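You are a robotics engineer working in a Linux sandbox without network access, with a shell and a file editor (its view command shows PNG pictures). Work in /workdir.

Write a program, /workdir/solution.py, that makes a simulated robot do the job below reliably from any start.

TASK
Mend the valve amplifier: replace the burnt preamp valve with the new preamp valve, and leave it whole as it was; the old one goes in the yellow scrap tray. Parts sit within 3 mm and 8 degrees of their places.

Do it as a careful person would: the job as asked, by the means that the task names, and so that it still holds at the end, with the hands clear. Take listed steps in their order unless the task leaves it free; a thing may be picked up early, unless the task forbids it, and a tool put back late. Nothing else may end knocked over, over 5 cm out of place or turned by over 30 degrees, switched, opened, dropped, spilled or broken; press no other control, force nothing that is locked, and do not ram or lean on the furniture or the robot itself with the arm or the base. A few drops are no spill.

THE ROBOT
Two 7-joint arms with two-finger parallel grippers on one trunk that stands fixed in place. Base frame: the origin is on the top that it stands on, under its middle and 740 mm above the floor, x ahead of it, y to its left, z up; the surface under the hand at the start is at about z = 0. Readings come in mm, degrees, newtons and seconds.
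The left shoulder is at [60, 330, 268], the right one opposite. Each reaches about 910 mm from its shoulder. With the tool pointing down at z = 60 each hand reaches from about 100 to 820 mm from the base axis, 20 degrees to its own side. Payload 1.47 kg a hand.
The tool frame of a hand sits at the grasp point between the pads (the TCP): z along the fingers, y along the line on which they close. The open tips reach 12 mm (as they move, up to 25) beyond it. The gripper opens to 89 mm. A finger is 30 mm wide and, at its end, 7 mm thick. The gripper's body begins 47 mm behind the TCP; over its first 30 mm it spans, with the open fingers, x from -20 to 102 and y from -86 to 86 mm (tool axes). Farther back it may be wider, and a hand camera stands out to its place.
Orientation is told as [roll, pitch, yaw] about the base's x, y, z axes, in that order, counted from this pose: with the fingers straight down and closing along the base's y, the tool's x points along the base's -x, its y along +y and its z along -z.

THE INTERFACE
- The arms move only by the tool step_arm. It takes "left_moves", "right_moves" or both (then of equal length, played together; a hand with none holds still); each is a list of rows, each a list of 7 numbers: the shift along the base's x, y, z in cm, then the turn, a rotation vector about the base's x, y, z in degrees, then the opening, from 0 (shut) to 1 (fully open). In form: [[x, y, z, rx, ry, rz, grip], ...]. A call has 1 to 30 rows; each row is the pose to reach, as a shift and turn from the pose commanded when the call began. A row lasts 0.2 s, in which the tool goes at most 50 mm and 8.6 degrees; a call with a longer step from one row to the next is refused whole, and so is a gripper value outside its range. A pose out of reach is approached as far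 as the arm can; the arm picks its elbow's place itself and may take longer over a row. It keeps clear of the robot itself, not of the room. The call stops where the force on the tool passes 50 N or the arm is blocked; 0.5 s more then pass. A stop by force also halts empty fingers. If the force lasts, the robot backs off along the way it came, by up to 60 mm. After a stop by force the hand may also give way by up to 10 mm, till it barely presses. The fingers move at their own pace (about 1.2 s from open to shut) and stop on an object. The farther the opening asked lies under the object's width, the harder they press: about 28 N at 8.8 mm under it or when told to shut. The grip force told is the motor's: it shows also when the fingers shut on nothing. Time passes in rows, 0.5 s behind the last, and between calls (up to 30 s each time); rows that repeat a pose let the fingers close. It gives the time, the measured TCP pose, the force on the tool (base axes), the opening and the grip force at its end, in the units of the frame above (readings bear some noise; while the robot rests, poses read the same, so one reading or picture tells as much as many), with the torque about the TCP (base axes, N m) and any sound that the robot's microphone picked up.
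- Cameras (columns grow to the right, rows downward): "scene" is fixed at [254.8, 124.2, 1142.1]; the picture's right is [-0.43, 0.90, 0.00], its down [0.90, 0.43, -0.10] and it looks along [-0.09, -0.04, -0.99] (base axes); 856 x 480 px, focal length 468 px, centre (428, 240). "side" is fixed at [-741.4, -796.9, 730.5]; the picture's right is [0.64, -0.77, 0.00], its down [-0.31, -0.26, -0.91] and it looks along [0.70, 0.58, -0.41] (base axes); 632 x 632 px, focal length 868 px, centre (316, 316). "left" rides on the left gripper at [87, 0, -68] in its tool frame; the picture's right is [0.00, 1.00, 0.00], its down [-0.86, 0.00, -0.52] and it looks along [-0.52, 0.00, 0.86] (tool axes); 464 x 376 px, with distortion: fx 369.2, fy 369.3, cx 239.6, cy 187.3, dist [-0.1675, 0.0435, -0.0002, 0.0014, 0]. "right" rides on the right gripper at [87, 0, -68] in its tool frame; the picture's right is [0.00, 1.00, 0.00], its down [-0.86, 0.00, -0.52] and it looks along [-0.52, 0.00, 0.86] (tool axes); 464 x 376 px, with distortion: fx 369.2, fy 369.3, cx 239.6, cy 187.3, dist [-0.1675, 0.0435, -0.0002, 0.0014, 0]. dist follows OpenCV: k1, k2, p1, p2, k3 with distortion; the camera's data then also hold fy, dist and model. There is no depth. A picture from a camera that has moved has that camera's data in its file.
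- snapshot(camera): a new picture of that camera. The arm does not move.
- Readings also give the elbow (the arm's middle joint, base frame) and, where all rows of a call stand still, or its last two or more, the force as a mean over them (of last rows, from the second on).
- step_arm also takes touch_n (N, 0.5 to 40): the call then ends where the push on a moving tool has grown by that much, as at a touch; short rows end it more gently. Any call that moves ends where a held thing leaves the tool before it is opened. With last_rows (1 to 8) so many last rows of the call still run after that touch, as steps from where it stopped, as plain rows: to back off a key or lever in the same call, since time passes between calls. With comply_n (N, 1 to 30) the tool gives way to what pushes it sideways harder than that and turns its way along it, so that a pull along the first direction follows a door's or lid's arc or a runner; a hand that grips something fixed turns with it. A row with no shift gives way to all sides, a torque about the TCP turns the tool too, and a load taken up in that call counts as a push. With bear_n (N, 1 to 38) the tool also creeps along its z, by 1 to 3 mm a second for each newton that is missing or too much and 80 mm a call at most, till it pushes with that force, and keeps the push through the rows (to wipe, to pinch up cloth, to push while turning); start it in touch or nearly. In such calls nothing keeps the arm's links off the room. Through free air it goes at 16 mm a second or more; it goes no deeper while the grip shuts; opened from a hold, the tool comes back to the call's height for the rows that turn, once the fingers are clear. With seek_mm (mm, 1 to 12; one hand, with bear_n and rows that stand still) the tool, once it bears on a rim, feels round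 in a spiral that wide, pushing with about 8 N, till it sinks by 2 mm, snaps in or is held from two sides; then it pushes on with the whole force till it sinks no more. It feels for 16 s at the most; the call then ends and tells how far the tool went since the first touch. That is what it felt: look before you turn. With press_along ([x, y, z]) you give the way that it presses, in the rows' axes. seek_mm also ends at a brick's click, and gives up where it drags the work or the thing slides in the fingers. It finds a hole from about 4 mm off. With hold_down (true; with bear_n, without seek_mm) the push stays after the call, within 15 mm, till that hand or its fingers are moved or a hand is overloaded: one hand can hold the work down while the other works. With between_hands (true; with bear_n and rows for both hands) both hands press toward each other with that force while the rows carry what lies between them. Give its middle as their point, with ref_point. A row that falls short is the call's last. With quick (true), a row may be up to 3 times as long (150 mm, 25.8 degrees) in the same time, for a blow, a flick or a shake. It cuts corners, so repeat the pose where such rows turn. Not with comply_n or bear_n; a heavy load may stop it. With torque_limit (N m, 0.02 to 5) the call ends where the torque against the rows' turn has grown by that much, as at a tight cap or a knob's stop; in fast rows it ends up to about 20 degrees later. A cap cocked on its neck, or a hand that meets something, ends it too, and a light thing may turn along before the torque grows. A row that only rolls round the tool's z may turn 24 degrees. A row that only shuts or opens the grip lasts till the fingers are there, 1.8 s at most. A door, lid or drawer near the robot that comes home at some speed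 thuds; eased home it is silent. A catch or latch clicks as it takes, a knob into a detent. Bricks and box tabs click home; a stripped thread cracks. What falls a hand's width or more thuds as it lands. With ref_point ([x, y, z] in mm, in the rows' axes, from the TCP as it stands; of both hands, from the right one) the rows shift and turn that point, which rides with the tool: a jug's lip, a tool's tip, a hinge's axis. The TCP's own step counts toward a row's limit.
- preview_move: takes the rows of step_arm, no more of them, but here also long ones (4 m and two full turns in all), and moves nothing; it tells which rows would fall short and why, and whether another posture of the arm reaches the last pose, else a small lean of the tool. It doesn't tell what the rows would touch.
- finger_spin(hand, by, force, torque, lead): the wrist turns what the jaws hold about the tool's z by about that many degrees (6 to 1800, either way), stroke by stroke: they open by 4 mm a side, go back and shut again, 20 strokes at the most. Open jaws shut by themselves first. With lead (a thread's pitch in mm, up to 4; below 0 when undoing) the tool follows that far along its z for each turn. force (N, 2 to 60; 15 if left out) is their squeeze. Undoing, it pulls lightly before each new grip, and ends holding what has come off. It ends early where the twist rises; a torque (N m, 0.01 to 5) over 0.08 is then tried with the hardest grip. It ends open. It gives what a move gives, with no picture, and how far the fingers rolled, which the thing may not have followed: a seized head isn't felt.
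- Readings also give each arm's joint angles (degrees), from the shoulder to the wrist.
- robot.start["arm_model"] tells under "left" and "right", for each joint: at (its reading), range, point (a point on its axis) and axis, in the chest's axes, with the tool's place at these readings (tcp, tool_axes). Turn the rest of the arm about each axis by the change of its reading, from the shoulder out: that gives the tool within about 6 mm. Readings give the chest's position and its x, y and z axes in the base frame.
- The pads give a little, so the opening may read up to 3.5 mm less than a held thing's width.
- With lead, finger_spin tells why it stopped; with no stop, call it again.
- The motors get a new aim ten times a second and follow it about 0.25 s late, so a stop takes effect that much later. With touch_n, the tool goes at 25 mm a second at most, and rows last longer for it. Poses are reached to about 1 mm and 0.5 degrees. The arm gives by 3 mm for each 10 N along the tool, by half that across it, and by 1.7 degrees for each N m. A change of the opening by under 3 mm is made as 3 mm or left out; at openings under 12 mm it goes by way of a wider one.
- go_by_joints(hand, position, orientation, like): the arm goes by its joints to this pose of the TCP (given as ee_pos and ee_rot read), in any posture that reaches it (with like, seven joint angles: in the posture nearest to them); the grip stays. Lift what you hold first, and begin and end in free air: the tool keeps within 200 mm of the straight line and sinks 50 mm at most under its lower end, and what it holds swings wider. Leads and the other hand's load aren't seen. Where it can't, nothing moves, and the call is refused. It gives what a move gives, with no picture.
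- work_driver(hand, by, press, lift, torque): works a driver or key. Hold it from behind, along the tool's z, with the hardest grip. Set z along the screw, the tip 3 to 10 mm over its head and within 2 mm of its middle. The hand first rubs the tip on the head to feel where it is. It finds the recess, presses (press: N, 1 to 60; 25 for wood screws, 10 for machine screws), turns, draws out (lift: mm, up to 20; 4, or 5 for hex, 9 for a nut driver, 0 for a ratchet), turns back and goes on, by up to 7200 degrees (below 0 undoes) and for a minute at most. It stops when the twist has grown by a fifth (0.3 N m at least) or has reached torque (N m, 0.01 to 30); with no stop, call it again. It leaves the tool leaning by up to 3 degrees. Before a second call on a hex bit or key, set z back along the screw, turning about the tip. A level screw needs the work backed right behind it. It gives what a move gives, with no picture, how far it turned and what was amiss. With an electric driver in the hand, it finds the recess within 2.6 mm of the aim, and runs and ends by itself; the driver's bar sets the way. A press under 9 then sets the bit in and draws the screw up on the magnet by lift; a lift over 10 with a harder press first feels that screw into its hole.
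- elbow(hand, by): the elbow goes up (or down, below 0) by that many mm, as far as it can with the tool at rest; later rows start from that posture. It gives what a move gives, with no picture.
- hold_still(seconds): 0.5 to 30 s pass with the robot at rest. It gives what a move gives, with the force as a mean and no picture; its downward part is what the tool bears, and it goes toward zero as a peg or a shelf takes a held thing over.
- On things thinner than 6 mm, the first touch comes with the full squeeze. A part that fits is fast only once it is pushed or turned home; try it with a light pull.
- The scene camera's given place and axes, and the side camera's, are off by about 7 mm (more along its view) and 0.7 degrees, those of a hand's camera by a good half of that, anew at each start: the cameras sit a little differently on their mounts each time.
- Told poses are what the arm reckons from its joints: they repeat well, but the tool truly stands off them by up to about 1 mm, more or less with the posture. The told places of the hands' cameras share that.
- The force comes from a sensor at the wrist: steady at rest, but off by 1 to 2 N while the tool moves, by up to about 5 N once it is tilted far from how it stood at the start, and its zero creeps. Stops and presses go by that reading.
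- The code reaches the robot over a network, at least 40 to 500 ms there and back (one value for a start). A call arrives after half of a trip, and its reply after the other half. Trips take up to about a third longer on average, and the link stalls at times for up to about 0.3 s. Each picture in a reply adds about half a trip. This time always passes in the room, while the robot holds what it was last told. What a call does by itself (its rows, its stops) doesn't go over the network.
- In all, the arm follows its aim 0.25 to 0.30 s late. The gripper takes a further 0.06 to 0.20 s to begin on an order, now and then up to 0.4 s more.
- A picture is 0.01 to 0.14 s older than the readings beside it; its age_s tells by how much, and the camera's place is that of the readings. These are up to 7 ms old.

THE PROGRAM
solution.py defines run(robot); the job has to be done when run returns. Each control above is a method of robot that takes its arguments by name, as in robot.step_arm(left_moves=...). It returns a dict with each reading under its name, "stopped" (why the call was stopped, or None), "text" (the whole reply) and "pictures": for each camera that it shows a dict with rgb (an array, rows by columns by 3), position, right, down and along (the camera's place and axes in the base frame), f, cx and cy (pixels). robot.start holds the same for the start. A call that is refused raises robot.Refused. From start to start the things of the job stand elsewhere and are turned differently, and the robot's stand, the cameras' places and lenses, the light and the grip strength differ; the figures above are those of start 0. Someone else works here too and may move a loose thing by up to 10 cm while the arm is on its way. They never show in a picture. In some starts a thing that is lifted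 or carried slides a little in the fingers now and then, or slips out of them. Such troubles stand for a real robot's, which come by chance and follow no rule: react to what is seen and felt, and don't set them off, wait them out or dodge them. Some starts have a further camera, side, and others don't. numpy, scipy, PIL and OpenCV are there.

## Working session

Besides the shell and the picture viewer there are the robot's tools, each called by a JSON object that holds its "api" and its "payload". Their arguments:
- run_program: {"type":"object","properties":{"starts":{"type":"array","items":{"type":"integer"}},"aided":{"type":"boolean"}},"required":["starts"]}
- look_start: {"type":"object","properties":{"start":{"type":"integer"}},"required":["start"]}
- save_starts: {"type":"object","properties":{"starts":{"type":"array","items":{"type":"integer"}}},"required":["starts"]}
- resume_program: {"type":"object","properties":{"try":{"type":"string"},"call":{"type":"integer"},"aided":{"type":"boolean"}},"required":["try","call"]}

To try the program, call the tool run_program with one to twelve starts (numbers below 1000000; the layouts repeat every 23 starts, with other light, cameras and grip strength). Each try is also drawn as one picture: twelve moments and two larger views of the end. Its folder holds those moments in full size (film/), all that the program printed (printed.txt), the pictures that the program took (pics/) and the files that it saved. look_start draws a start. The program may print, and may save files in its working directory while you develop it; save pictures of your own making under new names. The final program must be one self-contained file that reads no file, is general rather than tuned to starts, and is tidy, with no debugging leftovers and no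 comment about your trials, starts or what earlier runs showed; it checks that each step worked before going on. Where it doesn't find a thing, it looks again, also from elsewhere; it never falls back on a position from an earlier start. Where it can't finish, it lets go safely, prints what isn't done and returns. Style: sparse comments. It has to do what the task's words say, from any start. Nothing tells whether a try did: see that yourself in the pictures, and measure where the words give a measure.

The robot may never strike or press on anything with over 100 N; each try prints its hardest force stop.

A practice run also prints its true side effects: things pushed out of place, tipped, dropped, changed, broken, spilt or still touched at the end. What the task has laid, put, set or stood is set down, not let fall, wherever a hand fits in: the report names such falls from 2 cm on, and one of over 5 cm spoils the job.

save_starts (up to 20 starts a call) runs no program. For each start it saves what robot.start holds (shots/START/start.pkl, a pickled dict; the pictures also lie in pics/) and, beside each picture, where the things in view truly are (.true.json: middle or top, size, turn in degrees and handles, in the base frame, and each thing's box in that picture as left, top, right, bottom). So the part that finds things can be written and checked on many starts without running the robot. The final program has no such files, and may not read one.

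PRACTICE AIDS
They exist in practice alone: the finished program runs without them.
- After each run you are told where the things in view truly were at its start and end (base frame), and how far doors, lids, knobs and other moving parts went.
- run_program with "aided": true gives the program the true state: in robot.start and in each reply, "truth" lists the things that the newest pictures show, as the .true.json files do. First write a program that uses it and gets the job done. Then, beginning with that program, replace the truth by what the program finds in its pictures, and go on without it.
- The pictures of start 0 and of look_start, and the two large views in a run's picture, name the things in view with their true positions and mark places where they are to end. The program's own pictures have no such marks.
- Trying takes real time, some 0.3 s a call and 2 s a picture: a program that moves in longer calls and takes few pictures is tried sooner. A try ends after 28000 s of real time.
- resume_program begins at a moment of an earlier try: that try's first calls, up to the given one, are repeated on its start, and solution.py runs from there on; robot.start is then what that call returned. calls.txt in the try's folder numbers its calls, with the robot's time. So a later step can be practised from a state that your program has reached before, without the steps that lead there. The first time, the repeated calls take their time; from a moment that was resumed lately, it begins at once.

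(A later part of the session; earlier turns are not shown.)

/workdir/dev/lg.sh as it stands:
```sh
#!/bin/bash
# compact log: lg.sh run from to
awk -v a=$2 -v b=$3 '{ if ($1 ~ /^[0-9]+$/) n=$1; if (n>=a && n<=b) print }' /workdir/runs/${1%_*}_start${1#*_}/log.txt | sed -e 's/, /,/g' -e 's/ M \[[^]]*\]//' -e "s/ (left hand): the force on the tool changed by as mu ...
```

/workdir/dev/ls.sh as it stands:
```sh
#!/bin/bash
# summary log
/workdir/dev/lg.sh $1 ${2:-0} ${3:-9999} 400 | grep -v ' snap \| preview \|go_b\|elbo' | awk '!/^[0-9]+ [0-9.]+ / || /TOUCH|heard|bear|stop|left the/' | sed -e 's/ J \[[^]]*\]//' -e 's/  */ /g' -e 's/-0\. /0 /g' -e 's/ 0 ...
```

{"api": "run_program", "payload": {"starts": [41,28,26,27,29,31], "aided": true}}

```text
start 41: the program ran to its end; ended at 228 s after 143 calls; force stops 0; side effects: none; picture: runs/023_start41/film.png
truly, at the start (base frame, mm): new preamp valve middle [35.0, -217.0, 10.0], turned 95.0 degrees; valve cage middle [135.0, 20.0, 115.0], turned -90.0 degrees; yellow scrap tray top [265.0, -332.0, 4.0], turned 90.0 degrees; amplifier leaflet middle [447.0, 123.0, 133.0], turned -94.0 degrees; valve amplifier middle [158.0, 20.0, 59.0], turned -90.0 degrees; blue mini plug middle [374.0, -292.0, 5.0], turned 90.0 degrees; blue mini plug middle [374.0, -328.0, 5.0], turned 90.0 degrees; blue mini plug middle [374.0, -258.0, 5.0], turned 90.0 degrees; blue mini plug middle [374.0, -222.0, 5.0], turned 90.0 degrees; yellow scrap tray middle [265.0, -332.0, 13.0], turned -90.0 degrees; blue mini plug middle [374.0, -152.0, 5.0], turned 90.0 degrees; blue harness lead middle [449.0, -309.0, 2.0]; blue mini plug middle [374.0, -188.0, 5.0], turned 90.0 degrees; blue harness lead middle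 [449.0, -239.0, 2.0]; blue harness lead middle [449.0, -169.0, 2.0]; spare valve board middle [126.0, -211.0, 11.0], turned -80.0 degrees
truly, at the end (base frame, mm): new preamp valve middle [35.0, -217.0, 10.0], turned 95.0 degrees; power valve middle [135.0, 20.0, 100.0], turned -90.0 degrees; rectifier valve middle [135.0, -36.0, 96.0], turned -90.0 degrees; valve shield middle [306.0, 218.0, 29.0], turned -30.0 degrees; valve cage middle [291.0, 489.0, 55.0], turned -90.0 degrees; burnt preamp valve middle [268.0, -334.0, 31.0], turned -107.0 degrees; yellow scrap tray top [265.0, -332.0, 4.0], turned 90.0 degrees; spare valve board middle [126.0, -211.0, 11.0], turned -80.0 degrees; valve amplifier middle [158.0, 20.0, 59.0], turned -90.0 degrees; yellow scrap tray middle [265.0, -332.0, 13.0], turned -90.0 degrees; blue mini plug middle [374.0, -188.0, 5.0], turned 90.0 degrees; blue mini plug middle [374.0, -152.0, 5.0], turned 90.0 degrees; blue mini plug middle [374.0, -222.0, 5.0], turned 90.0 degrees; blue mini plug middle [374.0, -258.0, 5.0], turned 90.0 degrees; blue mini plug middle [374.0, -292.0, 5.0], turned 90.0 degrees
Trouble: the new valve is out of reach.
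Trouble: the new valve is out of reach.
Trouble: the new valve is out of reach.
Trouble: the new valve is out of reach.
Not done: fit the new valve, put the shield back, put the cage back.

start 28: the program ran to its end; ended at 310 s after 192 calls; force stops 0; side effects: none; picture: runs/023_start28/film.png
truly, at the start (base frame, mm): new preamp valve middle [112.0, -139.0, 24.0], turned 14.0 degrees; power valve middle [135.0, 20.0, 100.0], turned -90.0 degrees; rectifier valve middle [135.0, -36.0, 96.0], turned -90.0 degrees; valve shield middle [135.0, 76.0, 89.0], turned -90.0 degrees; valve cage middle [135.0, 20.0, 115.0], turned -90.0 degrees; yellow scrap tray top [265.0, -332.0, 4.0], turned 90.0 degrees; amplifier leaflet middle [443.0, 118.0, 133.0], turned -92.0 degrees; blue mini plug middle [374.0, -292.0, 5.0], turned 90.0 degrees; blue mini plug middle [374.0, -258.0, 5.0], turned 90.0 degrees; blue mini plug middle [374.0, -328.0, 5.0], turned 90.0 degrees; blue mini plug middle [374.0, -222.0, 5.0], turned 90.0 degrees; blue mini plug middle [374.0, -188.0, 5.0], turned 90.0 degrees; blue harness lead middle [449.0, -309.0, 2.0]; yellow scrap tray middle [265.0, -332.0, 13.0], turned -90.0 degrees; blue harness lead middle [449.0, -239.0, 2.0]; blue mini plug middle [374.0, -152.0, 5.0], turned 90.0 degrees
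truly, at the end (base frame, mm): new preamp valve middle [112.0, -139.0, 24.0], turned 14.0 degrees; power valve middle [135.0, 20.0, 100.0], turned -90.0 degrees; rectifier valve middle [135.0, -36.0, 96.0], turned -90.0 degrees; valve shield middle [273.0, 241.0, 29.0], turned -10.0 degrees; valve cage middle [288.0, 492.0, 55.0], turned -91.0 degrees; burnt preamp valve middle [265.0, -330.0, 31.0], turned -108.0 degrees; yellow scrap tray top [265.0, -332.0, 4.0], turned 90.0 degrees; spare valve board middle [88.0, -213.0, 11.0], turned -89.0 degrees
Trouble: the arm was stopped on its way.
Trouble: the arm was stopped on its way.
Trouble: the arm was stopped on its way.
Trouble: the arm was stopped on its way.
Not done: fit the new valve, put the shield back, put the cage back.

start 26: the program ran to its end; ended at 367 s after 201 calls; force stops 0; side effects: none; picture: runs/023_start26/film.png
truly, at the start (base frame, mm): new preamp valve middle [148.0, -101.0, 27.0], turned -39.0 degrees; power valve middle [135.0, 70.0, 100.0], turned -90.0 degrees; rectifier valve middle [135.0, 14.0, 96.0], turned -90.0 degrees; valve shield middle [135.0, 126.0, 89.0], turned -90.0 degrees; valve cage middle [135.0, 70.0, 115.0], turned -90.0 degrees; yellow scrap tray top [265.0, -282.0, 4.0], turned 90.0 degrees; amplifier leaflet middle [450.0, 165.0, 133.0], turned -97.0 degrees; blue mini plug middle [374.0, -138.0, 5.0], turned 90.0 degrees; blue mini plug middle [374.0, -172.0, 5.0], turned 90.0 degrees; blue mini plug middle [374.0, -102.0, 5.0], turned 90.0 degrees; blue mini plug middle [374.0, -208.0, 5.0], turned 90.0 degrees; blue mini plug middle [374.0, -242.0, 5.0], turned 90.0 degrees; blue harness lead middle [449.0, -119.0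, 2.0]; blue harness lead middle [449.0, -189.0, 2.0]; blue mini plug middle [374.0, -278.0, 5.0], turned 90.0 degrees; blue harness lead middle [449.0, -259.0, 2.0]
truly, at the end (base frame, mm): new preamp valve middle [136.0, 129.0, 90.0], turned -88.0 degrees; power valve middle [135.0, 69.0, 100.0], turned -90.0 degrees; rectifier valve middle [135.0, 14.0, 96.0], turned -90.0 degrees; valve shield middle [136.0, 129.0, 91.0], turned -104.0 degrees; valve cage middle [135.0, 70.0, 115.0], turned -90.0 degrees; burnt preamp valve middle [267.0, -279.0, 31.0], turned -112.0 degrees; yellow scrap tray top [265.0, -282.0, 4.0], turned 90.0 degrees; valve amplifier middle [158.0, 70.0, 59.0], turned -90.0 degrees; spare valve board middle [92.0, -160.0, 11.0], turned -92.0 degrees; amplifier leaflet middle [450.0, 165.0, 133.0], turned -97.0 degrees
The amplifier is mended.

start 27: the program ran to its end; ended at 358 s after 195 calls; force stops 0; side effects: none; picture: runs/023_start27/film.png
truly, at the start (base frame, mm): new preamp valve middle [142.0, -214.0, 27.0], turned 44.0 degrees; rectifier valve middle [135.0, 14.0, 96.0], turned -90.0 degrees; valve cage middle [135.0, 70.0, 115.0], turned -90.0 degrees; yellow scrap tray top [265.0, -282.0, 4.0], turned 90.0 degrees; amplifier leaflet middle [453.0, 154.0, 133.0], turned -87.0 degrees; blue mini plug middle [374.0, -172.0, 5.0], turned 90.0 degrees; blue mini plug middle [374.0, -138.0, 5.0], turned 90.0 degrees; blue mini plug middle [374.0, -208.0, 5.0], turned 90.0 degrees; blue mini plug middle [374.0, -102.0, 5.0], turned 90.0 degrees; blue mini plug middle [374.0, -242.0, 5.0], turned 90.0 degrees; blue harness lead middle [449.0, -189.0, 2.0]; blue harness lead middle [449.0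, -119.0, 2.0]; blue mini plug middle [374.0, -278.0, 5.0], turned 90.0 degrees; blue harness lead middle [449.0, -259.0, 2.0]; yellow scrap tray middle [265.0, -282.0, 13.0], turned -90.0 degrees; valve amplifier middle [158.0, 70.0, 59.0], turned -90.0 degrees
truly, at the end (base frame, mm): new preamp valve middle [135.0, 126.0, 89.0], turned -90.0 degrees; power valve middle [135.0, 70.0, 100.0], turned -90.0 degrees; rectifier valve middle [135.0, 14.0, 96.0], turned -90.0 degrees; valve shield middle [300.0, 279.0, 29.0], turned -63.0 degrees; valve cage middle [255.0, 530.0, 55.0], turned -90.0 degrees; burnt preamp valve middle [268.0, -282.0, 31.0], turned -128.0 degrees; yellow scrap tray top [265.0, -282.0, 4.0], turned 90.0 degrees; amplifier leaflet middle [453.0, 154.0, 133.0], turned -87.0 degrees; valve amplifier middle [158.0, 70.0, 59.0], turned -90.0 degrees; red mini plug middle [374.0, 562.0, 5.0], turned 90.0 degrees
Trouble: the shield is askew in the fingers.
Trouble: the shield is askew in the fingers.
Trouble: the shield is askew in the fingers.
Trouble: the shield is askew in the fingers.
Not done: put the shield back, put the cage back.

start 29: the program ran to its end; ended at 322 s after 198 calls; force stops 0; side effects: none; picture: runs/023_start29/film.png
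truly, at the start (base frame, mm): new preamp valve middle [83.0, -166.0, 39.0], turned -61.0 degrees; valve cage middle [135.0, 70.0, 115.0], turned -90.0 degrees; yellow scrap tray top [265.0, -282.0, 4.0], turned 90.0 degrees; amplifier leaflet middle [457.0, 176.0, 133.0], turned -93.0 degrees; blue mini plug middle [374.0, -172.0, 5.0], turned 90.0 degrees; blue mini plug middle [374.0, -138.0, 5.0], turned 90.0 degrees; blue mini plug middle [374.0, -208.0, 5.0], turned 90.0 degrees; blue mini plug middle [374.0, -102.0, 5.0], turned 90.0 degrees; blue mini plug middle [374.0, -242.0, 5.0], turned 90.0 degrees; blue mini plug middle [374.0, -278.0, 5.0], turned 90.0 degrees; blue harness lead middle [449.0, -189.0, 2.0]; blue harness lead middle [449.0, -119.0, 2.0]; valve amplifier middle [158.0, 70.0, 59.0], turned -90.0 degrees; yellow scrap tray middle [265.0, -282.0, 13.0], turned -90.0 degrees; blue harness lead middle [449.0, -259.0, 2.0]; spare valve board middle [110.0, -146.0, 11.0], turned -102.0 degrees
truly, at the end (base frame, mm): new preamp valve middle [134.0, 127.0, 89.0], turned -90.0 degrees; power valve middle [135.0, 70.0, 100.0], turned -90.0 degrees; rectifier valve middle [135.0, 14.0, 96.0], turned -90.0 degrees; valve shield middle [327.0, 246.0, 29.0], turned -30.0 degrees; valve cage middle [255.0, 531.0, 55.0], turned -90.0 degrees; burnt preamp valve middle [267.0, -285.0, 31.0], turned -112.0 degrees; yellow scrap tray top [265.0, -282.0, 4.0], turned 90.0 degrees; amplifier leaflet middle [457.0, 176.0, 133.0], turned -93.0 degrees; valve amplifier middle [158.0, 70.0, 59.0], turned -90.0 degrees; red mini plug middle [374.0, 562.0, 5.0], turned 90.0 degrees
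Trouble: the shield is askew in the fingers.
Trouble: the shield is askew in the fingers.
Trouble: the shield is askew in the fingers.
Trouble: the shield is askew in the fingers.
Not done: put the shield back, put the cage back.

start 31: the program ran to its end; ended at 273 s after 190 calls; force stops 0; side effects: none; picture: runs/023_start31/film.png
truly, at the start (base frame, mm): new preamp valve middle [145.0, -181.0, 39.0], turned 73.0 degrees; valve cage middle [135.0, 20.0, 115.0], turned -90.0 degrees; yellow scrap tray top [265.0, -332.0, 4.0], turned 90.0 degrees; amplifier leaflet middle [449.0, 138.0, 133.0], turned -91.0 degrees; blue mini plug middle [374.0, -222.0, 5.0], turned 90.0 degrees; blue mini plug middle [374.0, -188.0, 5.0], turned 90.0 degrees; blue mini plug middle [374.0, -258.0, 5.0], turned 90.0 degrees; blue mini plug middle [374.0, -152.0, 5.0], turned 90.0 degrees; blue mini plug middle [374.0, -292.0, 5.0], turned 90.0 degrees; blue mini plug middle [374.0, -328.0, 5.0], turned 90.0 degrees; yellow scrap tray middle [265.0, -332.0, 13.0], turned -90.0 degrees; blue harness lead middle [449.0, -239.0, 2.0]; blue harness lead middle [449.0, -169.0, 2.0]; blue harness lead middle [449.0, -309.0, 2.0]
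truly, at the end (base frame, mm): new preamp valve middle [137.0, 76.0, 89.0], turned -90.0 degrees; power valve middle [135.0, 18.0, 100.0], turned -90.0 degrees; rectifier valve middle [135.0, -36.0, 96.0], turned -90.0 degrees; valve shield middle [277.0, 240.0, 29.0], turned -30.0 degrees; valve cage middle [295.0, 484.0, 55.0], turned -90.0 degrees; burnt preamp valve middle [264.0, -331.0, 31.0], turned -108.0 degrees; yellow scrap tray top [265.0, -332.0, 4.0], turned 90.0 degrees; valve amplifier middle [158.0, 20.0, 59.0], turned -90.0 degrees; amplifier leaflet middle [449.0, 138.0, 133.0], turned -91.0 degrees; spare valve board middle [106.0, -206.0, 11.0], turned -91.0 degrees
Trouble: the new valve does not sit right.
Trouble: the new valve does not sit right.
Trouble: the new valve does not sit right.
Trouble: the new valve does not sit right.
Not done: fit the new valve, put the shield back, put the cage back.
```

```bash
cd /workdir/dev; echo == 27; ./ls.sh 023_27 112 165 170; echo == 31; ./ls.sh 023_31 100 160 170
```

```text
== 27
refit socket 1 [-0.01 0.15 0 0 0. 0 ] 1.0 | T [135.0,126.0,131.0] -90.0 0
stripe [0.97] 0 | T [135.0,126.0,131.0] -90.0 0
refit new valve 1 [0 0 -0.28 0 0 -0.47] 0.75 | T [135.0,126.0,131.0] -90.0 0
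refit new valve 1 [0 0 -0.33 0 0 -0.74] 0.75 | T [135.0,126.0,131.0] -90.0 0
refit new valve 1 [0 0 -0.33 0 0 -0.78] 0.75 | T [135.0,126.0,131.0] -90.0 0
114 213.1 [136.6,126.1,116.1] [0.0,-0.2,2.7] F [-0.4,-0.1,0.8] w 21.2 {'touch_n': 4} ["stopped in row 6 TOUCH
115 215.9 [136.9,125.8,109.6] [0.3,0.1,2.8] F [-3.3,7.0,16.5] w 21.2 {'bear_n': 16} ['heard: snap']
stripe [0.86] 2 | T [135.0,126.0,89.0] -90.0 0
refit new valve 1 [0 0 1.09 0 0. 0.63] 1.0 | T [135.0,126.0,89.0] -90.0 0
off [0 0 1.09] 2.63 1.0 | T [135.0,126.0,89.0] -90.0 0
grasp 16.3 44 [299.98 278.89 39.8 ] [ 0 0. 75.01]
refit shield 1 [ 0.09 -0.16 0 0 0 0 ] 0.89 | T [300.0,279.0,29.0] -30.0 0
refit shield 1 [ 0.26 0.06 0 0. 0 0 ] 0.24 | T [299.0,279.0,29.0] -30.0 0
refit socket 1 [ 0.18 -0.29 0 0 0 0 ] 1.0 | T [135.0,127.0,161.0] -104.0 0
refit shield 1 [ 0 0 0.04 0 -0.01 0 ] 0.25 | T [135.0,127.0,161.0] -104.0 0
refit shield 1 [-0.03 -0.02 0.05 -0.04 -0.08 0 ] 0.25 | T [135.0,127.0,161.0] -104.0 0
refit shield 1 [-0.01 -0.01 0.06 -0.03 -0.05 0 ] 0.25 | T [135.0,127.0,161.0] -104.0 0
TROUBLE the shield is askew in the fingers | T [135.0,127.0,161.0] -104.0 0
138 255.0 [300.3,279.3,39.7] [-0.1,0.1,59.9] F [-0.2,-0.3,0.1] w 25.6 {'touch_n': 2} ["stopped in row 8 TOUCH
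grasp 14.79 44 [300.19 279.1 39.6 ] [ 0 0. 75.01]
refit shield 1 [-0.68 0.24 0 0 0 0 ] 0.74 | T [300.0,279.0,29.0] -44.0 0
refit shield 1 [ 0.32 0.03 0 0. 0 0 ] 0.24 | T [300.0,279.0,29.0] -45.0 0
refit socket 1 [ 0.32 -0.11 0 0 0 0. ] 1.0 | T [134.0,126.0,161.0] -120.0 0
refit shield 1 [ 0.03 0 0.16 0.01 -0.06 0 ] 0.25 | T [134.0,126.0,161.0] -120.0 0
refit shield 1 [ 0.14 0.06 0.16 0.2 0.12 0 ] 0.25 | T [134.0,126.0,161.0] -120.0 0
refit shield 1 [ 0.15 0.04 0.2 0.17 0.32 0 ] 0.25 | T [134.0,126.0,161.0] -120.0 0
TROUBLE the shield is askew in the fingers | T [134.0,126.0,161.0] -120.0 0
156 287.8 [300.6,278.6,40.2] [0.0,-0.2,79.9] F [-0.1,-0.2,0.3] w 25.6 {'touch_n': 2} ["stopped in row 8 TOUCH
grasp 14.76 44 [300.64 278.85 39.6 ] [ 0 0. 80.01]
refit shield 1 [ 0.33 0.17 0 0. 0 0 ] 0.77 | T [300.0,279.0,29.0] -40.0 0
== 31
grasp 15.25 39 [ 146.12 -179.57 49. ] [ 0 0. 157.43]
sight [-0.89 0.95 0 ] 5.18 | T [145.0,-181.0,39.0] 73.0 0
stripe [0.83] 6 | T [146.0,-180.0,39.0] 73.0 0
refit new valve 1 [-0.13 0 0. 0 0 1.35] 0.77 | T [146.0,-180.0,39.0] 73.0 0
refit socket 1 [-0.59 0.32 0 0 0 0. ] 1.0 | T [136.0,76.0,131.0] -89.0 0
stripe [0.94] 0 | T [136.0,76.0,131.0] -89.0 0
refit new valve 1 [0 0 -0.07 0 0 -0.05] 0.77 | T [136.0,76.0,131.0] -89.0 0
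refit new valve 1 [0 0 -0.07 0 0 -0.06] 0.77 | T [136.0,76.0,131.0] -89.0 0
refit new valve 1 [0 0 -0.08 0 0 -0.09] 0.75 | T [136.0,76.0,131.0] -89.0 0
115 178.5 [133.7,76.8,106.1] [-0.2,0.0,-5.0] F [-0.3,0.3,0.6] w 21.3 {'touch_n': 4} ["stopped in row 5 TOUCH
116 181.1 [134.0,77.0,99.6] [-0.6,0.1,-5.0] F [-3.3,9.8,16.4] w 21.3 {'bear_n': 16} ['heard: snap']
stripe [0.84] 2 | T [135.0,76.0,90.0] -89.0 0
refit new valve 1 [0 0 2.56 0 0 -0.85] 0.99 | T [135.0,76.0,90.0] -89.0 0
off [0 0 2.56] 1.15 0.99 | T [135.0,76.0,90.0] -89.0 0
TROUBLE the new valve does not sit right | T [135.0,76.0,90.0] -89.0 0
refit socket 1 [ 0.53 -0.25 0 0 0 0 ] 0.58 | T [135.0,76.0,90.0] -89.0 0
stripe [0.95] 0 | T [135.0,77.0,90.0] -89.0 1
refit new valve 1 [ 1.53 0 0 0. 0 -0.15] 0.75 | T [135.0,77.0,90.0] -89.0 1
132 200.7 [135.0,76.4,176.8] [0.0,-0.2,-0.2] F [-0.2,0.2,-0.2] w 21.3 ['heard: pop']
refit socket 1 [-0.17 0.05 0 0 0. 0 ] 1.0 | T [137.0,76.0,128.0] -90.0 1
stripe [0.94] 0 | T [137.0,76.0,128.0] -90.0 1
refit new valve 1 [0 0 -0.1 0 0 -0.39] 0.83 | T [137.0,76.0,128.0] -90.0 1
refit new valve 1 [0 0 -0.13 0 0 -0.57] 0.79 | T [137.0,76.0,128.0] -90.0 1
refit new valve 1 [0 0 -0.13 0 0 -0.6 ] 0.75 | T [137.0,76.0,128.0] -90.0 1
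137 205.7 [135.9,76.4,115.4] [0.1,-0.1,-2.2] F [-0.5,1.4,2.4] w 21.3 {'touch_n': 4} ["stopped in row 5 TOUCH
138 208.3 [135.6,76.0,109.3] [0.4,-0.1,-2.2] F [-2.7,7.1,16.1] w 21.3 {'bear_n': 16} ['heard: snap']
stripe [0.88] 358 | T [136.0,76.0,89.0] -91.0 2
refit new valve 1 [0 0 2.8 0 0 0.61] 1.0 | T [136.0,76.0,89.0] -91.0 2
off [0 0 2.8] -1.39 1.0 | T [136.0,76.0,89.0] -91.0 2
TROUBLE the new valve does not sit right | T [136.0,76.0,89.0] -91.0 2
refit socket 1 [ 0.11 -0.11 0 0. 0 0 ] 0.61 | T [136.0,76.0,89.0] -91.0 2
stripe [1.01] 358 | T [136.0,76.0,89.0] -92.0 2
refit new valve 1 [ 1.86 0 0. 0 0 -0.25] 0.75 | T [136.0,76.0,89.0] -92.0 2
154 228.3 [134.6,76.7,175.6] [0.0,0.0,-0.3] F [0.1,0.3,0.0] w 21.3 ['heard: pop']
refit socket 1 [-0.22 0.03 0 0 0 0 ] 1.0 | T [138.0,76.0,127.0] -88.0 2
stripe [0.96] 0 | T [138.0,76.0,127.0] -88.0 2
refit new valve 1 [0 0 -0.02 0 0 -0.62] 0.74 | T [138.0,76.0,127.0] -88.0 2
refit new valve 1 [0 0 -0.01 0 0 -0.93] 0.76 | T [138.0,76.0,127.0] -88.0 2
refit new valve 1 [0 0 -0.01 0 0 -0.89] 0.76 | T [138.0,76.0,127.0] -88.0 2
159 233.1 [135.7,76.5,116.7] [0.0,0.0,1.9] F [-2.3,0.7,2.3] w 21.3 {'touch_n': 4} ["stopped in row 4 TOUCH
160 235.7 [135.5,76.1,109.3] [0.2,0.3,1.8] F [-5.9,6.2,16.1] w 21.3 {'bear_n': 16} ['heard: snap']
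```

```bash
cd /workdir/dev; ./lg.sh 023_26 112 160 400 | grep -v "snap [a-z]\|^stripe" | sed -e 's/ J \[[^]]*\]//' -e 's/  */ /g'| cut -c1-190 | grep -B3 -A9 "touch_n.: 4} .\"stopped"; grep -A4 "heard: snap" /workdir/runs/023_start31/log.txt | head -5 | cut -c1-200
```

```text
refit new valve 1 [-0. 0. 0.4 -0. -0. 0.13] 0.81 | T [135.0,126.0,131.0] -87.0 0
refit new valve 1 [-0. 0. 0.41 -0. -0. 0.12] 0.82 | T [135.0,126.0,131.0] -87.0 0
139 255.5 [136.0,126.7,116.1] [0.1,0.0,-11.5] F [-0.5,0.1,-0.2] w 20.8 
140 257.6 [136.1,126.1,105.3] [0.1,0.0,-11.5] F [-0.7,0.1,0.6] w 20.8 {'touch_n': 4} ["stopped in row 6 TOUCH
141 260.4 [136.3,126.0,98.6] [0.3,0.1,-11.6] F [-3.0,8.9,16.6] w 20.8 {'bear_n': 16} ['heard: snap']
142 261.7 [136.2,126.2,98.6] [0.0,-0.1,-11.5] F [1.0,1.6,4.5] w 20.8 
143 263.5 [136.2,126.2,98.6] [0.0,-0.1,-11.5] F [-0.5,-0.1,-0.3] w 35.3 
144 265.4 [135.8,126.6,138.6] [0.0,-0.1,-11.5] F [-0.3,0.1,-0.1] w 35.3 
146 267.4 [135.8,126.7,138.3] [0.1,-0.1,-0.1] F [-0.3,0.1,-0.1] w 35.3 
refit new valve 1 [-0. -0. 0.91 -0. 0. 0.22] 1.0 | T [135.0,126.0,89.0] -89.0 0
off [-0. -0. 0.91] 4.22 1.0 | T [135.0,126.0,89.0] -89.0 0
148 270.3 [135.7,126.7,138.2] [0.1,-0.1,-0.1] F [0.0,0.2,-0.1] w 44.6 
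150 273.8 [312.3,264.2,80.9] [0.1,-0.2,75.0] F [-0.4,-0.1,-0.2] w 44.6 
116 step l t 181.1 [134.0, 77.0, 99.6] [-0.6, 0.1, -5.0] F [-3.3, 9.8, 16.4] M [-0.23, 0.01, 0.03] w 21.3 J [89, -31, -18, 167, -13, 42, -101] {'bear_n': 16} ['heard: snap']
117 step l t 182.1 [134.0, 77.1, 99.6] [-0.7, 0.0, -5.0] F [-0.8, 3.3, 3.3] M [-0.35, -0.01, 0.03] w 21.3 J [88, -31, -18, 167, -13, 42, -101]  
118 step l t 183.3 [133.9, 77.0, 98.7] [-0.1, -0.2, -4.9] F [0.1, 1.3, 0.7] M [-0.12, 0.0, 0.01] w 34.4 J [89, -30, -17, 167, -13, 42, -101]  
119 step l t 185.0 [134.2, 77.2, 140.4] [0.0, -0.2, -5.0] F [-0.2, 0.3, 0.0] M [-0.04, -0.01, 0.0] w 34.8 J [88, -37, -16, 163, -12, 53, -101]  
120 snap new_valve_home
```

```bash
cd /workdir/dev; grep -v "snap [a-z]\|^stripe" /workdir/runs/023_start26/log.txt | sed -n '/^150 /,$p' | sed -e 's/ J \[[^]]*\]//' -e 's/, /,/g' -e 's/step l t//' -e 's/  */ /g'| cut -c1-170 | head -48
```

```text
150 273.8 [312.3,264.2,80.9] [0.1,-0.2,75.0] F [-0.4,-0.1,-0.2] M [0.01,-0.07,0.0] w 44.6 
grasp 16.31 44 [312.02 263.71 39.1 ] [ 0. 0. 74.95]
refit shield 1 [-1.24 0.13 0. -0. 0. -0. ] 0.7 | T [313.0,264.0,29.0] -21.0 0
152 275.5 [312.8,264.6,80.9] [0.1,-0.2,74.9] F [-0.4,0.1,-0.4] M [-0.03,-0.06,0.0] w 44.6 
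153 278.3 [312.9,264.4,39.2] [0.1,-0.2,74.9] F [-0.3,0.2,0.1] M [-0.05,-0.06,0.0] w 44.6 {'touch_n': 4} 
154 280.2 [312.9,264.4,39.2] [0.1,-0.2,74.9] F [-0.5,0.3,0.2] M [-0.07,-0.09,0.0] w 25.7 
refit shield 1 [ 0.9 -0.19 0. -0. 0. 0. ] 0.55 | T [313.0,264.0,29.0] -21.0 0
156 283.4 [312.9,264.1,69.6] [0.0,-0.2,74.9] F [-0.6,0.1,-0.1] M [-0.04,-0.09,-0.01] w 25.7 
158 287.6 [134.8,128.0,171.7] [0.0,0.2,0.0] F [-0.4,0.5,-0.2] M [-0.1,-0.06,0.0] w 25.7 
refit socket 1 [ 0.56 -0.66 -0. -0. 0. 0. ] 1.0 | T [134.0,128.0,161.0] -97.0 2
refit shield 1 [-0.12 0. -0.63 -0. 0.35 0. ] 0.36 | T [134.0,128.0,161.0] -97.0 2
refit shield 1 [-0.33 0.04 -0.28 0.07 2.63 0. ] 0.54 | T [134.0,128.0,161.0] -97.0 2
refit shield 1 [-0.3 0.04 -0.29 0.05 2.69 -0. ] 0.54 | T [134.0,128.0,161.0] -97.0 2
160 289.6 [135.9,127.5,165.7] [0.0,-2.4,0.0] F [-0.2,0.1,0.2] M [-0.04,-0.03,0.0] w 25.7 
161 294.7 [135.3,126.7,106.4] [0.0,-2.4,0.0] F [-1.4,0.2,-0.7] M [-0.1,-0.02,-0.01] w 25.7 {'touch_n': 4} ["stopped in row 22 (left hand): the force on the tool changed b
162 297.5 [135.3,126.4,100.1] [-0.2,-2.3,-0.1] F [-6.6,11.8,21.7] M [-0.08,0.17,-0.05] w 25.7 {'bear_n': 20} 
163 300.4 [134.9,126.6,99.4] [-0.7,-2.3,0.0] F [-6.5,14.3,22.1] M [-0.38,0.19,0.03] w 25.7 {'bear_n': 23} ['heard: snap']
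164 301.6 [134.9,126.7,99.3] [-0.8,-2.4,0.0] F [-4.6,4.3,5.6] M [-0.5,0.14,0.02] w 25.7 
165 303.5 [135.0,126.7,99.5] [-0.9,-2.4,0.1] F [0.3,1.0,0.2] M [-0.14,0.02,0.0] w 39.6 
166 305.3 [136.3,127.4,138.9] [0.1,-2.8,0.1] F [-0.3,0.2,-0.4] M [-0.04,-0.05,-0.01] w 39.6 
refit shield 1 [-0.21 0.48 -0.08 -0. -0. 0. ] 1.0 | T [135.0,126.0,89.0] -98.0 0
off [-0.21 0.48 -0.08] 0.0 1.0 | T [135.0,126.0,89.0] -98.0 0
168 307.1 [136.2,127.5,138.7] [0.1,-2.8,0.1] F [-0.3,0.4,-0.3] M [-0.07,-0.05,-0.01] w 29.7 
170 311.5 [255.5,530.7,158.1] [-0.1,0.4,89.7] F [0.0,0.1,-0.1] M [-0.03,-0.01,0.0] w 29.7 ['heard: pop']
grasp 0.06 30 [255.74 530.77 116.5 ] [ 0. 0. 89.95]
refit cage 1 [-12.73 -2.47 0. 0. 0. 10.96] 0.07 | T [175.0,509.0,55.0] -75.0 0
172 313.5 [255.4,530.2,218.4] [-0.2,0.4,89.7] F [0.0,0.4,-0.2] M [-0.08,-0.01,0.0] w 29.7 
174 315.9 [153.6,458.7,367.1] [-0.2,0.1,94.7] F [0.0,0.4,-0.3] M [-0.06,-0.01,-0.01] w 29.7 
177 318.8 [305.3,446.7,367.4] [-0.1,-0.1,119.9] F [-0.1,0.1,-0.3] M [-0.02,-0.04,0.0] w 29.7 
180 323.7 [324.4,599.3,367.6] [0.1,0.1,-135.3] F [-0.2,0.2,-0.3] M [-0.04,-0.05,0.0] w 29.7 
refit cage 3 [-0.28 0.13 0.08 -0. 0. 0.91] 0.72 | T [175.0,509.0,55.0] -75.0 0
183 329.9 [173.8,510.1,158.5] [0.1,0.0,104.6] F [-0.2,0.4,0.1] M [-0.08,-0.04,0.0] w 29.7 
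grasp 0.33 30 [173.69 510.06 116.08] [ -0. 0. 104.91]
refit cage 1 [ 0.37 -1.38 -0. -0. 0. -0.08] 0.88 | T [175.0,509.0,55.0] -75.0 0
185 331.6 [174.5,509.3,157.4] [0.1,0.0,104.7] F [0.0,0.5,0.3] M [-0.09,-0.01,0.0] w 29.7 
186 334.4 [173.8,508.8,116.6] [0.1,0.0,104.7] F [-0.1,0.2,0.1] M [-0.04,-0.02,-0.01] w 29.7 {'touch_n': 4} 
187 336.0 [174.0,508.8,116.7] [0.1,0.0,104.7] F [0.9,0.6,0.2] M [-0.11,-0.02,0.0] w 11.9 
refit cage 1 [ 0.48 0.1 0. -0. -0. 0.21] 0.4 | T [174.0,509.0,55.0] -75.0 0
189 341.0 [174.4,508.5,217.3] [0.1,0.0,104.7] F [0.0,0.3,-3.2] M [-0.06,-0.01,-0.01] w 11.9 
191 346.8 [134.3,71.4,275.5] [-0.1,-0.1,90.2] F [-0.2,0.4,-3.0] M [-0.07,-0.04,0.01] w 11.9 
refit cage 1 [ 0.01 -0.01 0.32 0.03 -0.26 -0.79] 0.11 | T [134.0,70.0,211.0] -90.0 0
refit cage 1 [-0.74 0.05 4.39 -0.31 0.21 -0.07] 0.67 | T [134.0,70.0,211.0] -90.0 0
refit cage 1 [-0.76 0.05 4.43 -0.31 0.13 -0.07] 0.69 | T [134.0,70.0,211.0] -90.0 0
193 349.0 [135.0,70.6,271.6] [-0.1,-0.1,90.2] F [-0.3,0.4,-2.8] M [-0.07,-0.05,-0.01] w 11.9 
194 354.2 [134.8,71.0,206.1] [-0.1,-0.1,90.1] F [-0.2,0.2,-3.1] M [-0.04,-0.04,-0.01] w 11.9 {'touch_n': 4} 
195 357.1 [134.9,71.0,181.8] [-0.4,0.1,90.1] F [0.0,0.3,-2.0] M [-0.03,0.02,0.0] w 11.9 {'touch_n': 4} ["stopped in row 11 (left hand): the force on the tool changed by a
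196 359.9 [135.2,70.9,180.2] [-0.4,0.0,90.1] F [-2.6,9.0,19.0] M [0.21,0.15,0.0] w 11.9 {'bear_n': 22} ['heard: snap']
197 361.1 [135.1,71.1,180.2] [-0.4,0.1,90.1] F [-1.3,3.9,6.6] M [0.16,0.09,-0.05] w 11.9 
```

```bash
cd /workdir/dev; grep -v "snap [a-z]\|^stripe" /workdir/runs/023_start28/log.txt | grep -B9 -m2 TROUBLE | sed -e 's/, /,/g' -e 's/step l t//' -e 's/  */ /g'| cut -c1-330; echo;  grep -v "snap [a-z]\|^stripe" /workdir/runs/023_start41/log.txt | grep -B8 -m1 TROUBLE | sed -e 's/, /,/g' -e 's/step l t//' -e 's/  */ /g'| cut -c1-200; grep -h "^found" /workdir/runs/023_start41/log.txt; grep -B12 -A1 -m1 "^ *[0-9]*.*fall short\|out of reach" /workdir/runs/023_start28/calls.txt | tail -3 | cut -c1-300
```

```text
117 199.8 [143.2,-177.1,150.1] [0.1,-0.1,29.9] F [0.4,0.1,0.1] M [-0.03,0.06,-0.02] w 50.7 J [94,13,-14,113,4,53,-72] 
120 203.6 [115.5,-174.6,135.4] [0.0,0.0,-29.8] F [0.5,0.1,0.1] M [-0.02,0.09,-0.02] w 50.7 J [89,13,-6,116,1,50,-127] 
found [ 118.4 -152.21 0. 306.2 90. ] -4.13 | T [112.0,-139.0,24.0] 14.0 42
123 215.4 [-117.2,-273.4,300.6] [0.1,0.1,4.9] F [0.2,0.3,0.2] M [-0.06,0.03,0.0] w 50.7 J [105,34,1,57,0,88,-68] 
lead [ -93.02 -346.13 0. 48.06 90. ] -0.16
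126 220.4 [-53.2,-230.1,186.8] [0.0,0.1,-55.0] F [0.3,0.3,0.1] M [-0.04,0.03,-0.01] w 50.7 J [93,21,9,95,-3,62,-131] 
129 223.4 [-118.9,-353.7,131.7] [0.1,0.0,-15.1] F [0.2,0.0,0.2] M [0.0,0.03,0.01] w 50.7 J [100,60,12,41,-10,79,-87] 
131 preview left hand would fall short: row 3,4,5,6,7,8,9,10,11,12,13,14,15 (row 3: the arm would meet the robot's body;
133 225.9 [-120.1,-353.2,133.3] [0.1,0.0,-7.1] F [0.0,0.3,-0.1] M [-0.04,0.01,0.0] w 50.7 J [100,60,11,40,-9,79,-79] ['stops so far: 1',"stopped in row 3 (left hand): the arm was blocked (arm near the robot's body); the commanded pose is now the measured one"]
TROUBLE the arm was stopped on its way | T [112.0,-139.0,24.0] 14.0 42
134 227.3 [-120.3,-353.9,150.5] [0.0,0.0,-7.1] F [0.5,-0.1,0.7] M [0.02,0.07,-0.01] w 50.7 J [101,61,11,36,-10,82,-79] ["left hand out of reach,approached as far as the arm can: row 4 (row 4: the arm would meet the robot's body; short by 9.0 mm and 0.0 degrees)",'stops so far: 2',"stopped in row 4 (left hand): the arm was blocke
135 228.3 [-120.3,-353.6,149.8] [0.1,0.0,-7.1] F [0.2,0.4,-0.1] M [-0.05,0.04,-0.01] w 50.7 J [101,61,11,36,-10,82,-79] ['stops so far: 2']
137 229.7 [-120.3,-353.7,149.8] [0.1,0.0,-7.1] F [0.3,0.3,0.0] M [-0.04,0.05,-0.02] w 50.7 J [100,61,11,36,-10,82,-79] ['stops so far: 3',"stopped in row 1 (left hand): the arm was blocked (arm near the robot's body); the commanded pose is now the measured one"]
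TROUBLE the arm was stopped on its way | T [112.0,-139.0,24.0] 14.0 42

83 129.2 [21.4,-165.0,252.5] [-0.2,-0.1,35.0] F [-0.2,0.0,0.2] M [0.01,-0.03,0.0] w 50.8 J [90,4,4,107,0,67,-50] 
86 132.5 [217.6,-275.7,251.9] [0.2,0.0,85.1] F [-0.4,0.0,-0.2] M [0.0,-0.06,0.0] w 50.8 J [84,32,-13,69,7,79,-23] 
lead [ 23.77 -216.47 0. 185.33 90. ] 6.21
89 140.0 [60.8,-157.8,124.0] [-0.2,0.0,159.8] F [-0.3,0.1,-0.2] M [0.0,-0.06,0.01] w 50.8 J [104,11,-15,121,4,47,66] 
92 144.1 [-18.2,-194.0,124.4] [-0.2,-0.1,65.1] F [-0.4,0.0,0.2] M [-0.01,-0.05,0.0] w 50.8 J [102,18,-3,111,1,50,-17] 
95 147.0 [12.9,-162.3,123.6] [0.0,0.0,19.9] F [-0.5,0.3,-0.1] M [-0.05,-0.08,0.01] w 50.8 J [94,12,1,120,0,47,-64] 
98 150.8 [7.7,-171.5,102.3] [0.2,0.0,-60.0] F [-0.3,0.1,-0.2] M [-0.02,-0.05,0.01] w 50.8 J [87,16,9,118,-3,45,-141] 
found [ 23.24 -216.53 0. 184.91 90. ] 1.9 | T [35.0,-217.0,10.0] 95.0 90
TROUBLE the new valve is out of reach | T [35.0,-217.0,10.0] 95.0 90
found [ 268.87 -334.83    4.    -13.53    0.  ] 3.08
found [  23.24 -216.53    0.    184.91   90.  ] 1.9 | T [35.0, -217.0, 10.0] 95.0 90
found [  23.15 -218.2     0.    186.19   90.  ] 1.71 | T [35.0, -217.0, 10.0] 95.0 90
found [  23.02 -218.39    0.    188.27   90.  ] 1.21 | T [35.0, -217.0, 10.0] 95.0 90
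found [  23.3  -216.74    0.    183.66   90.  ] 3.14 | T [35.0, -217.0, 10.0] 95.0 90
```

```bash
cd /workdir/dev; grep -h "^lead\|^found\|^board" /workdir/runs/023_start28/log.txt /workdir/runs/020_start5/log.txt | cut -c1-120; grep -v "snap [a-z]" /workdir/runs/020_start5/log.txt | grep "^grasp\|^sight\|TOUCH\|changed by" | cut -c1-130 | sed -n 3,14p; OMP_NUM_THREADS=1 python3 train2.py v 1 -n -v -k23_28; OMP_NUM_THREADS=1 python3 train2.py v 1 -n -v -k20_5v
```

```text
board 0.6890215 [  87. -213.    0.]
found [ 264.5  -329.7     4.     -4.67    0.  ] 2.91
lead [ 111.33 -132.41    0.     86.64   39.44] -1.0
found [ 112.19 -131.69    0.     96.08   37.25] -1.96 | T [112.0, -139.0, 24.0] 14.0 42
lead [ 126.62 -169.68    0.    110.03   76.73] -2.02
found [ 118.4  -152.21    0.    306.2    90.  ] -4.13 | T [112.0, -139.0, 24.0] 14.0 42
lead [ -93.02 -346.13    0.     48.06   90.  ] -0.16
lead [ -93.22 -346.24    0.     50.74   90.  ] -0.77
lead [ -92.81 -377.47    0.    255.22   90.  ] -0.77
board 0.7295979 [  90. -216.    0.]
found [ 268.84 -332.51    0.      3.78    0.  ] 2.9
lead [ 101.32 -128.61    0.    100.36   90.  ] 1.98
found [ 109.3  -126.95    0.    109.74   77.51] -1.56 | T [112.0, -139.0, 24.0] 14.0 42
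lead [ 112.97 -124.78    0.    107.89   80.21] 0.7
found [ 112.19 -132.25    0.     88.2    36.2 ] -0.43 | T [112.0, -139.0, 24.0] 14.0 42
found [ 304.73 -187.24    0.     11.07    0.  ] 1.7 | T [303.0, -188.0, 27.0] -3.0 0
47 step l t 80.8 [274.0, 239.8, 53.5] [-0.2, 0.0, 80.1] F [-0.1, -0.2, 0.5] M [0.02, 0.04, 0.0] w 26.0 J [49, -31, -37, 174, -32, 
79 step l t 117.3 [267.4, -330.3, 51.8] [-0.2, 0.2, -18.0] F [0.3, -0.1, 0.8] M [0.03, 0.04, 0.01] w 20.8 J [77, 57, -8, 59, 8, 63
grasp 123.42 18 [ 109.9  -141.73   48.03] [-3.61 -3.2  82.09]
sight [ 3.47  1.68 -0.35] 2.09 | T [112.0, -139.0, 24.0] 14.0 42
168 step l t 237.3 [295.5, -199.7, 46.2] [0.0, -36.0, 60.2] F [0.3, -0.2, 0.7] M [0.0, 0.05, 0.04] w 21.2 J [75, 56, 0, 63, -24, 8
grasp 14.3 18 [ 304.73 -187.24   48.  ] [ 0.    0.   75.43]
sight [ 0.23 -0.76  0.  ] 2.8 | T [303.0, -188.0, 27.0] -3.0 0
198 step l t 288.3 [135.8, 75.8, 116.6] [0.1, -0.2, -11.3] F [1.0, 0.2, 0.8] M [0.09, -0.01, 0.01] w 20.8 J [63, -32, 11, 165, 8, 
grasp 13.08 18 [273.87 239.17  50.9 ] [ 0.   -0.   80.14]
220 step l t 325.0 [134.5, 76.0, 112.5] [-0.1, -0.1, 0.2] F [0.0, 0.3, 0.4] M [0.0, 0.02, 0.01] w 26.0 J [61, -32, 14, 166, 10, 45
grasp 0.05 18 [287.23 491.94 124.7 ] [ 0.   -0.   90.14]
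grasp 0.28 18 [286.71 491.9  116.  ] [-0.   0.  90.4]
23_28v81 far   t42 3 3 3.1s OK  true -1.9 best -0.8 rival -1.7 err 1.7 ang 12 
23_28v81 near  t42 4 4 4.5s BAD true -2.1 best -1.4 rival -1.4 err 14.1 ang 52 [ 118. -129.    0.   81.   90.]
20_5v94 far   t42 3 2 3.4s BAD true -2.1 best 2.0 rival 2.0 err 16.0 ang 48 [ 101. -129.    0.  101.   90.]
20_5v94 near  t42 4 4 4.3s BAD true -1.8 best -1.1 rival -1.7 err 9.7 ang 34 [ 116. -128.    0.   92.   75.]
20_5v174 near  t0 4 4 4.3s OK  true 1.6 best 1.6 rival -8.7 err 1.8 ang 0 
```

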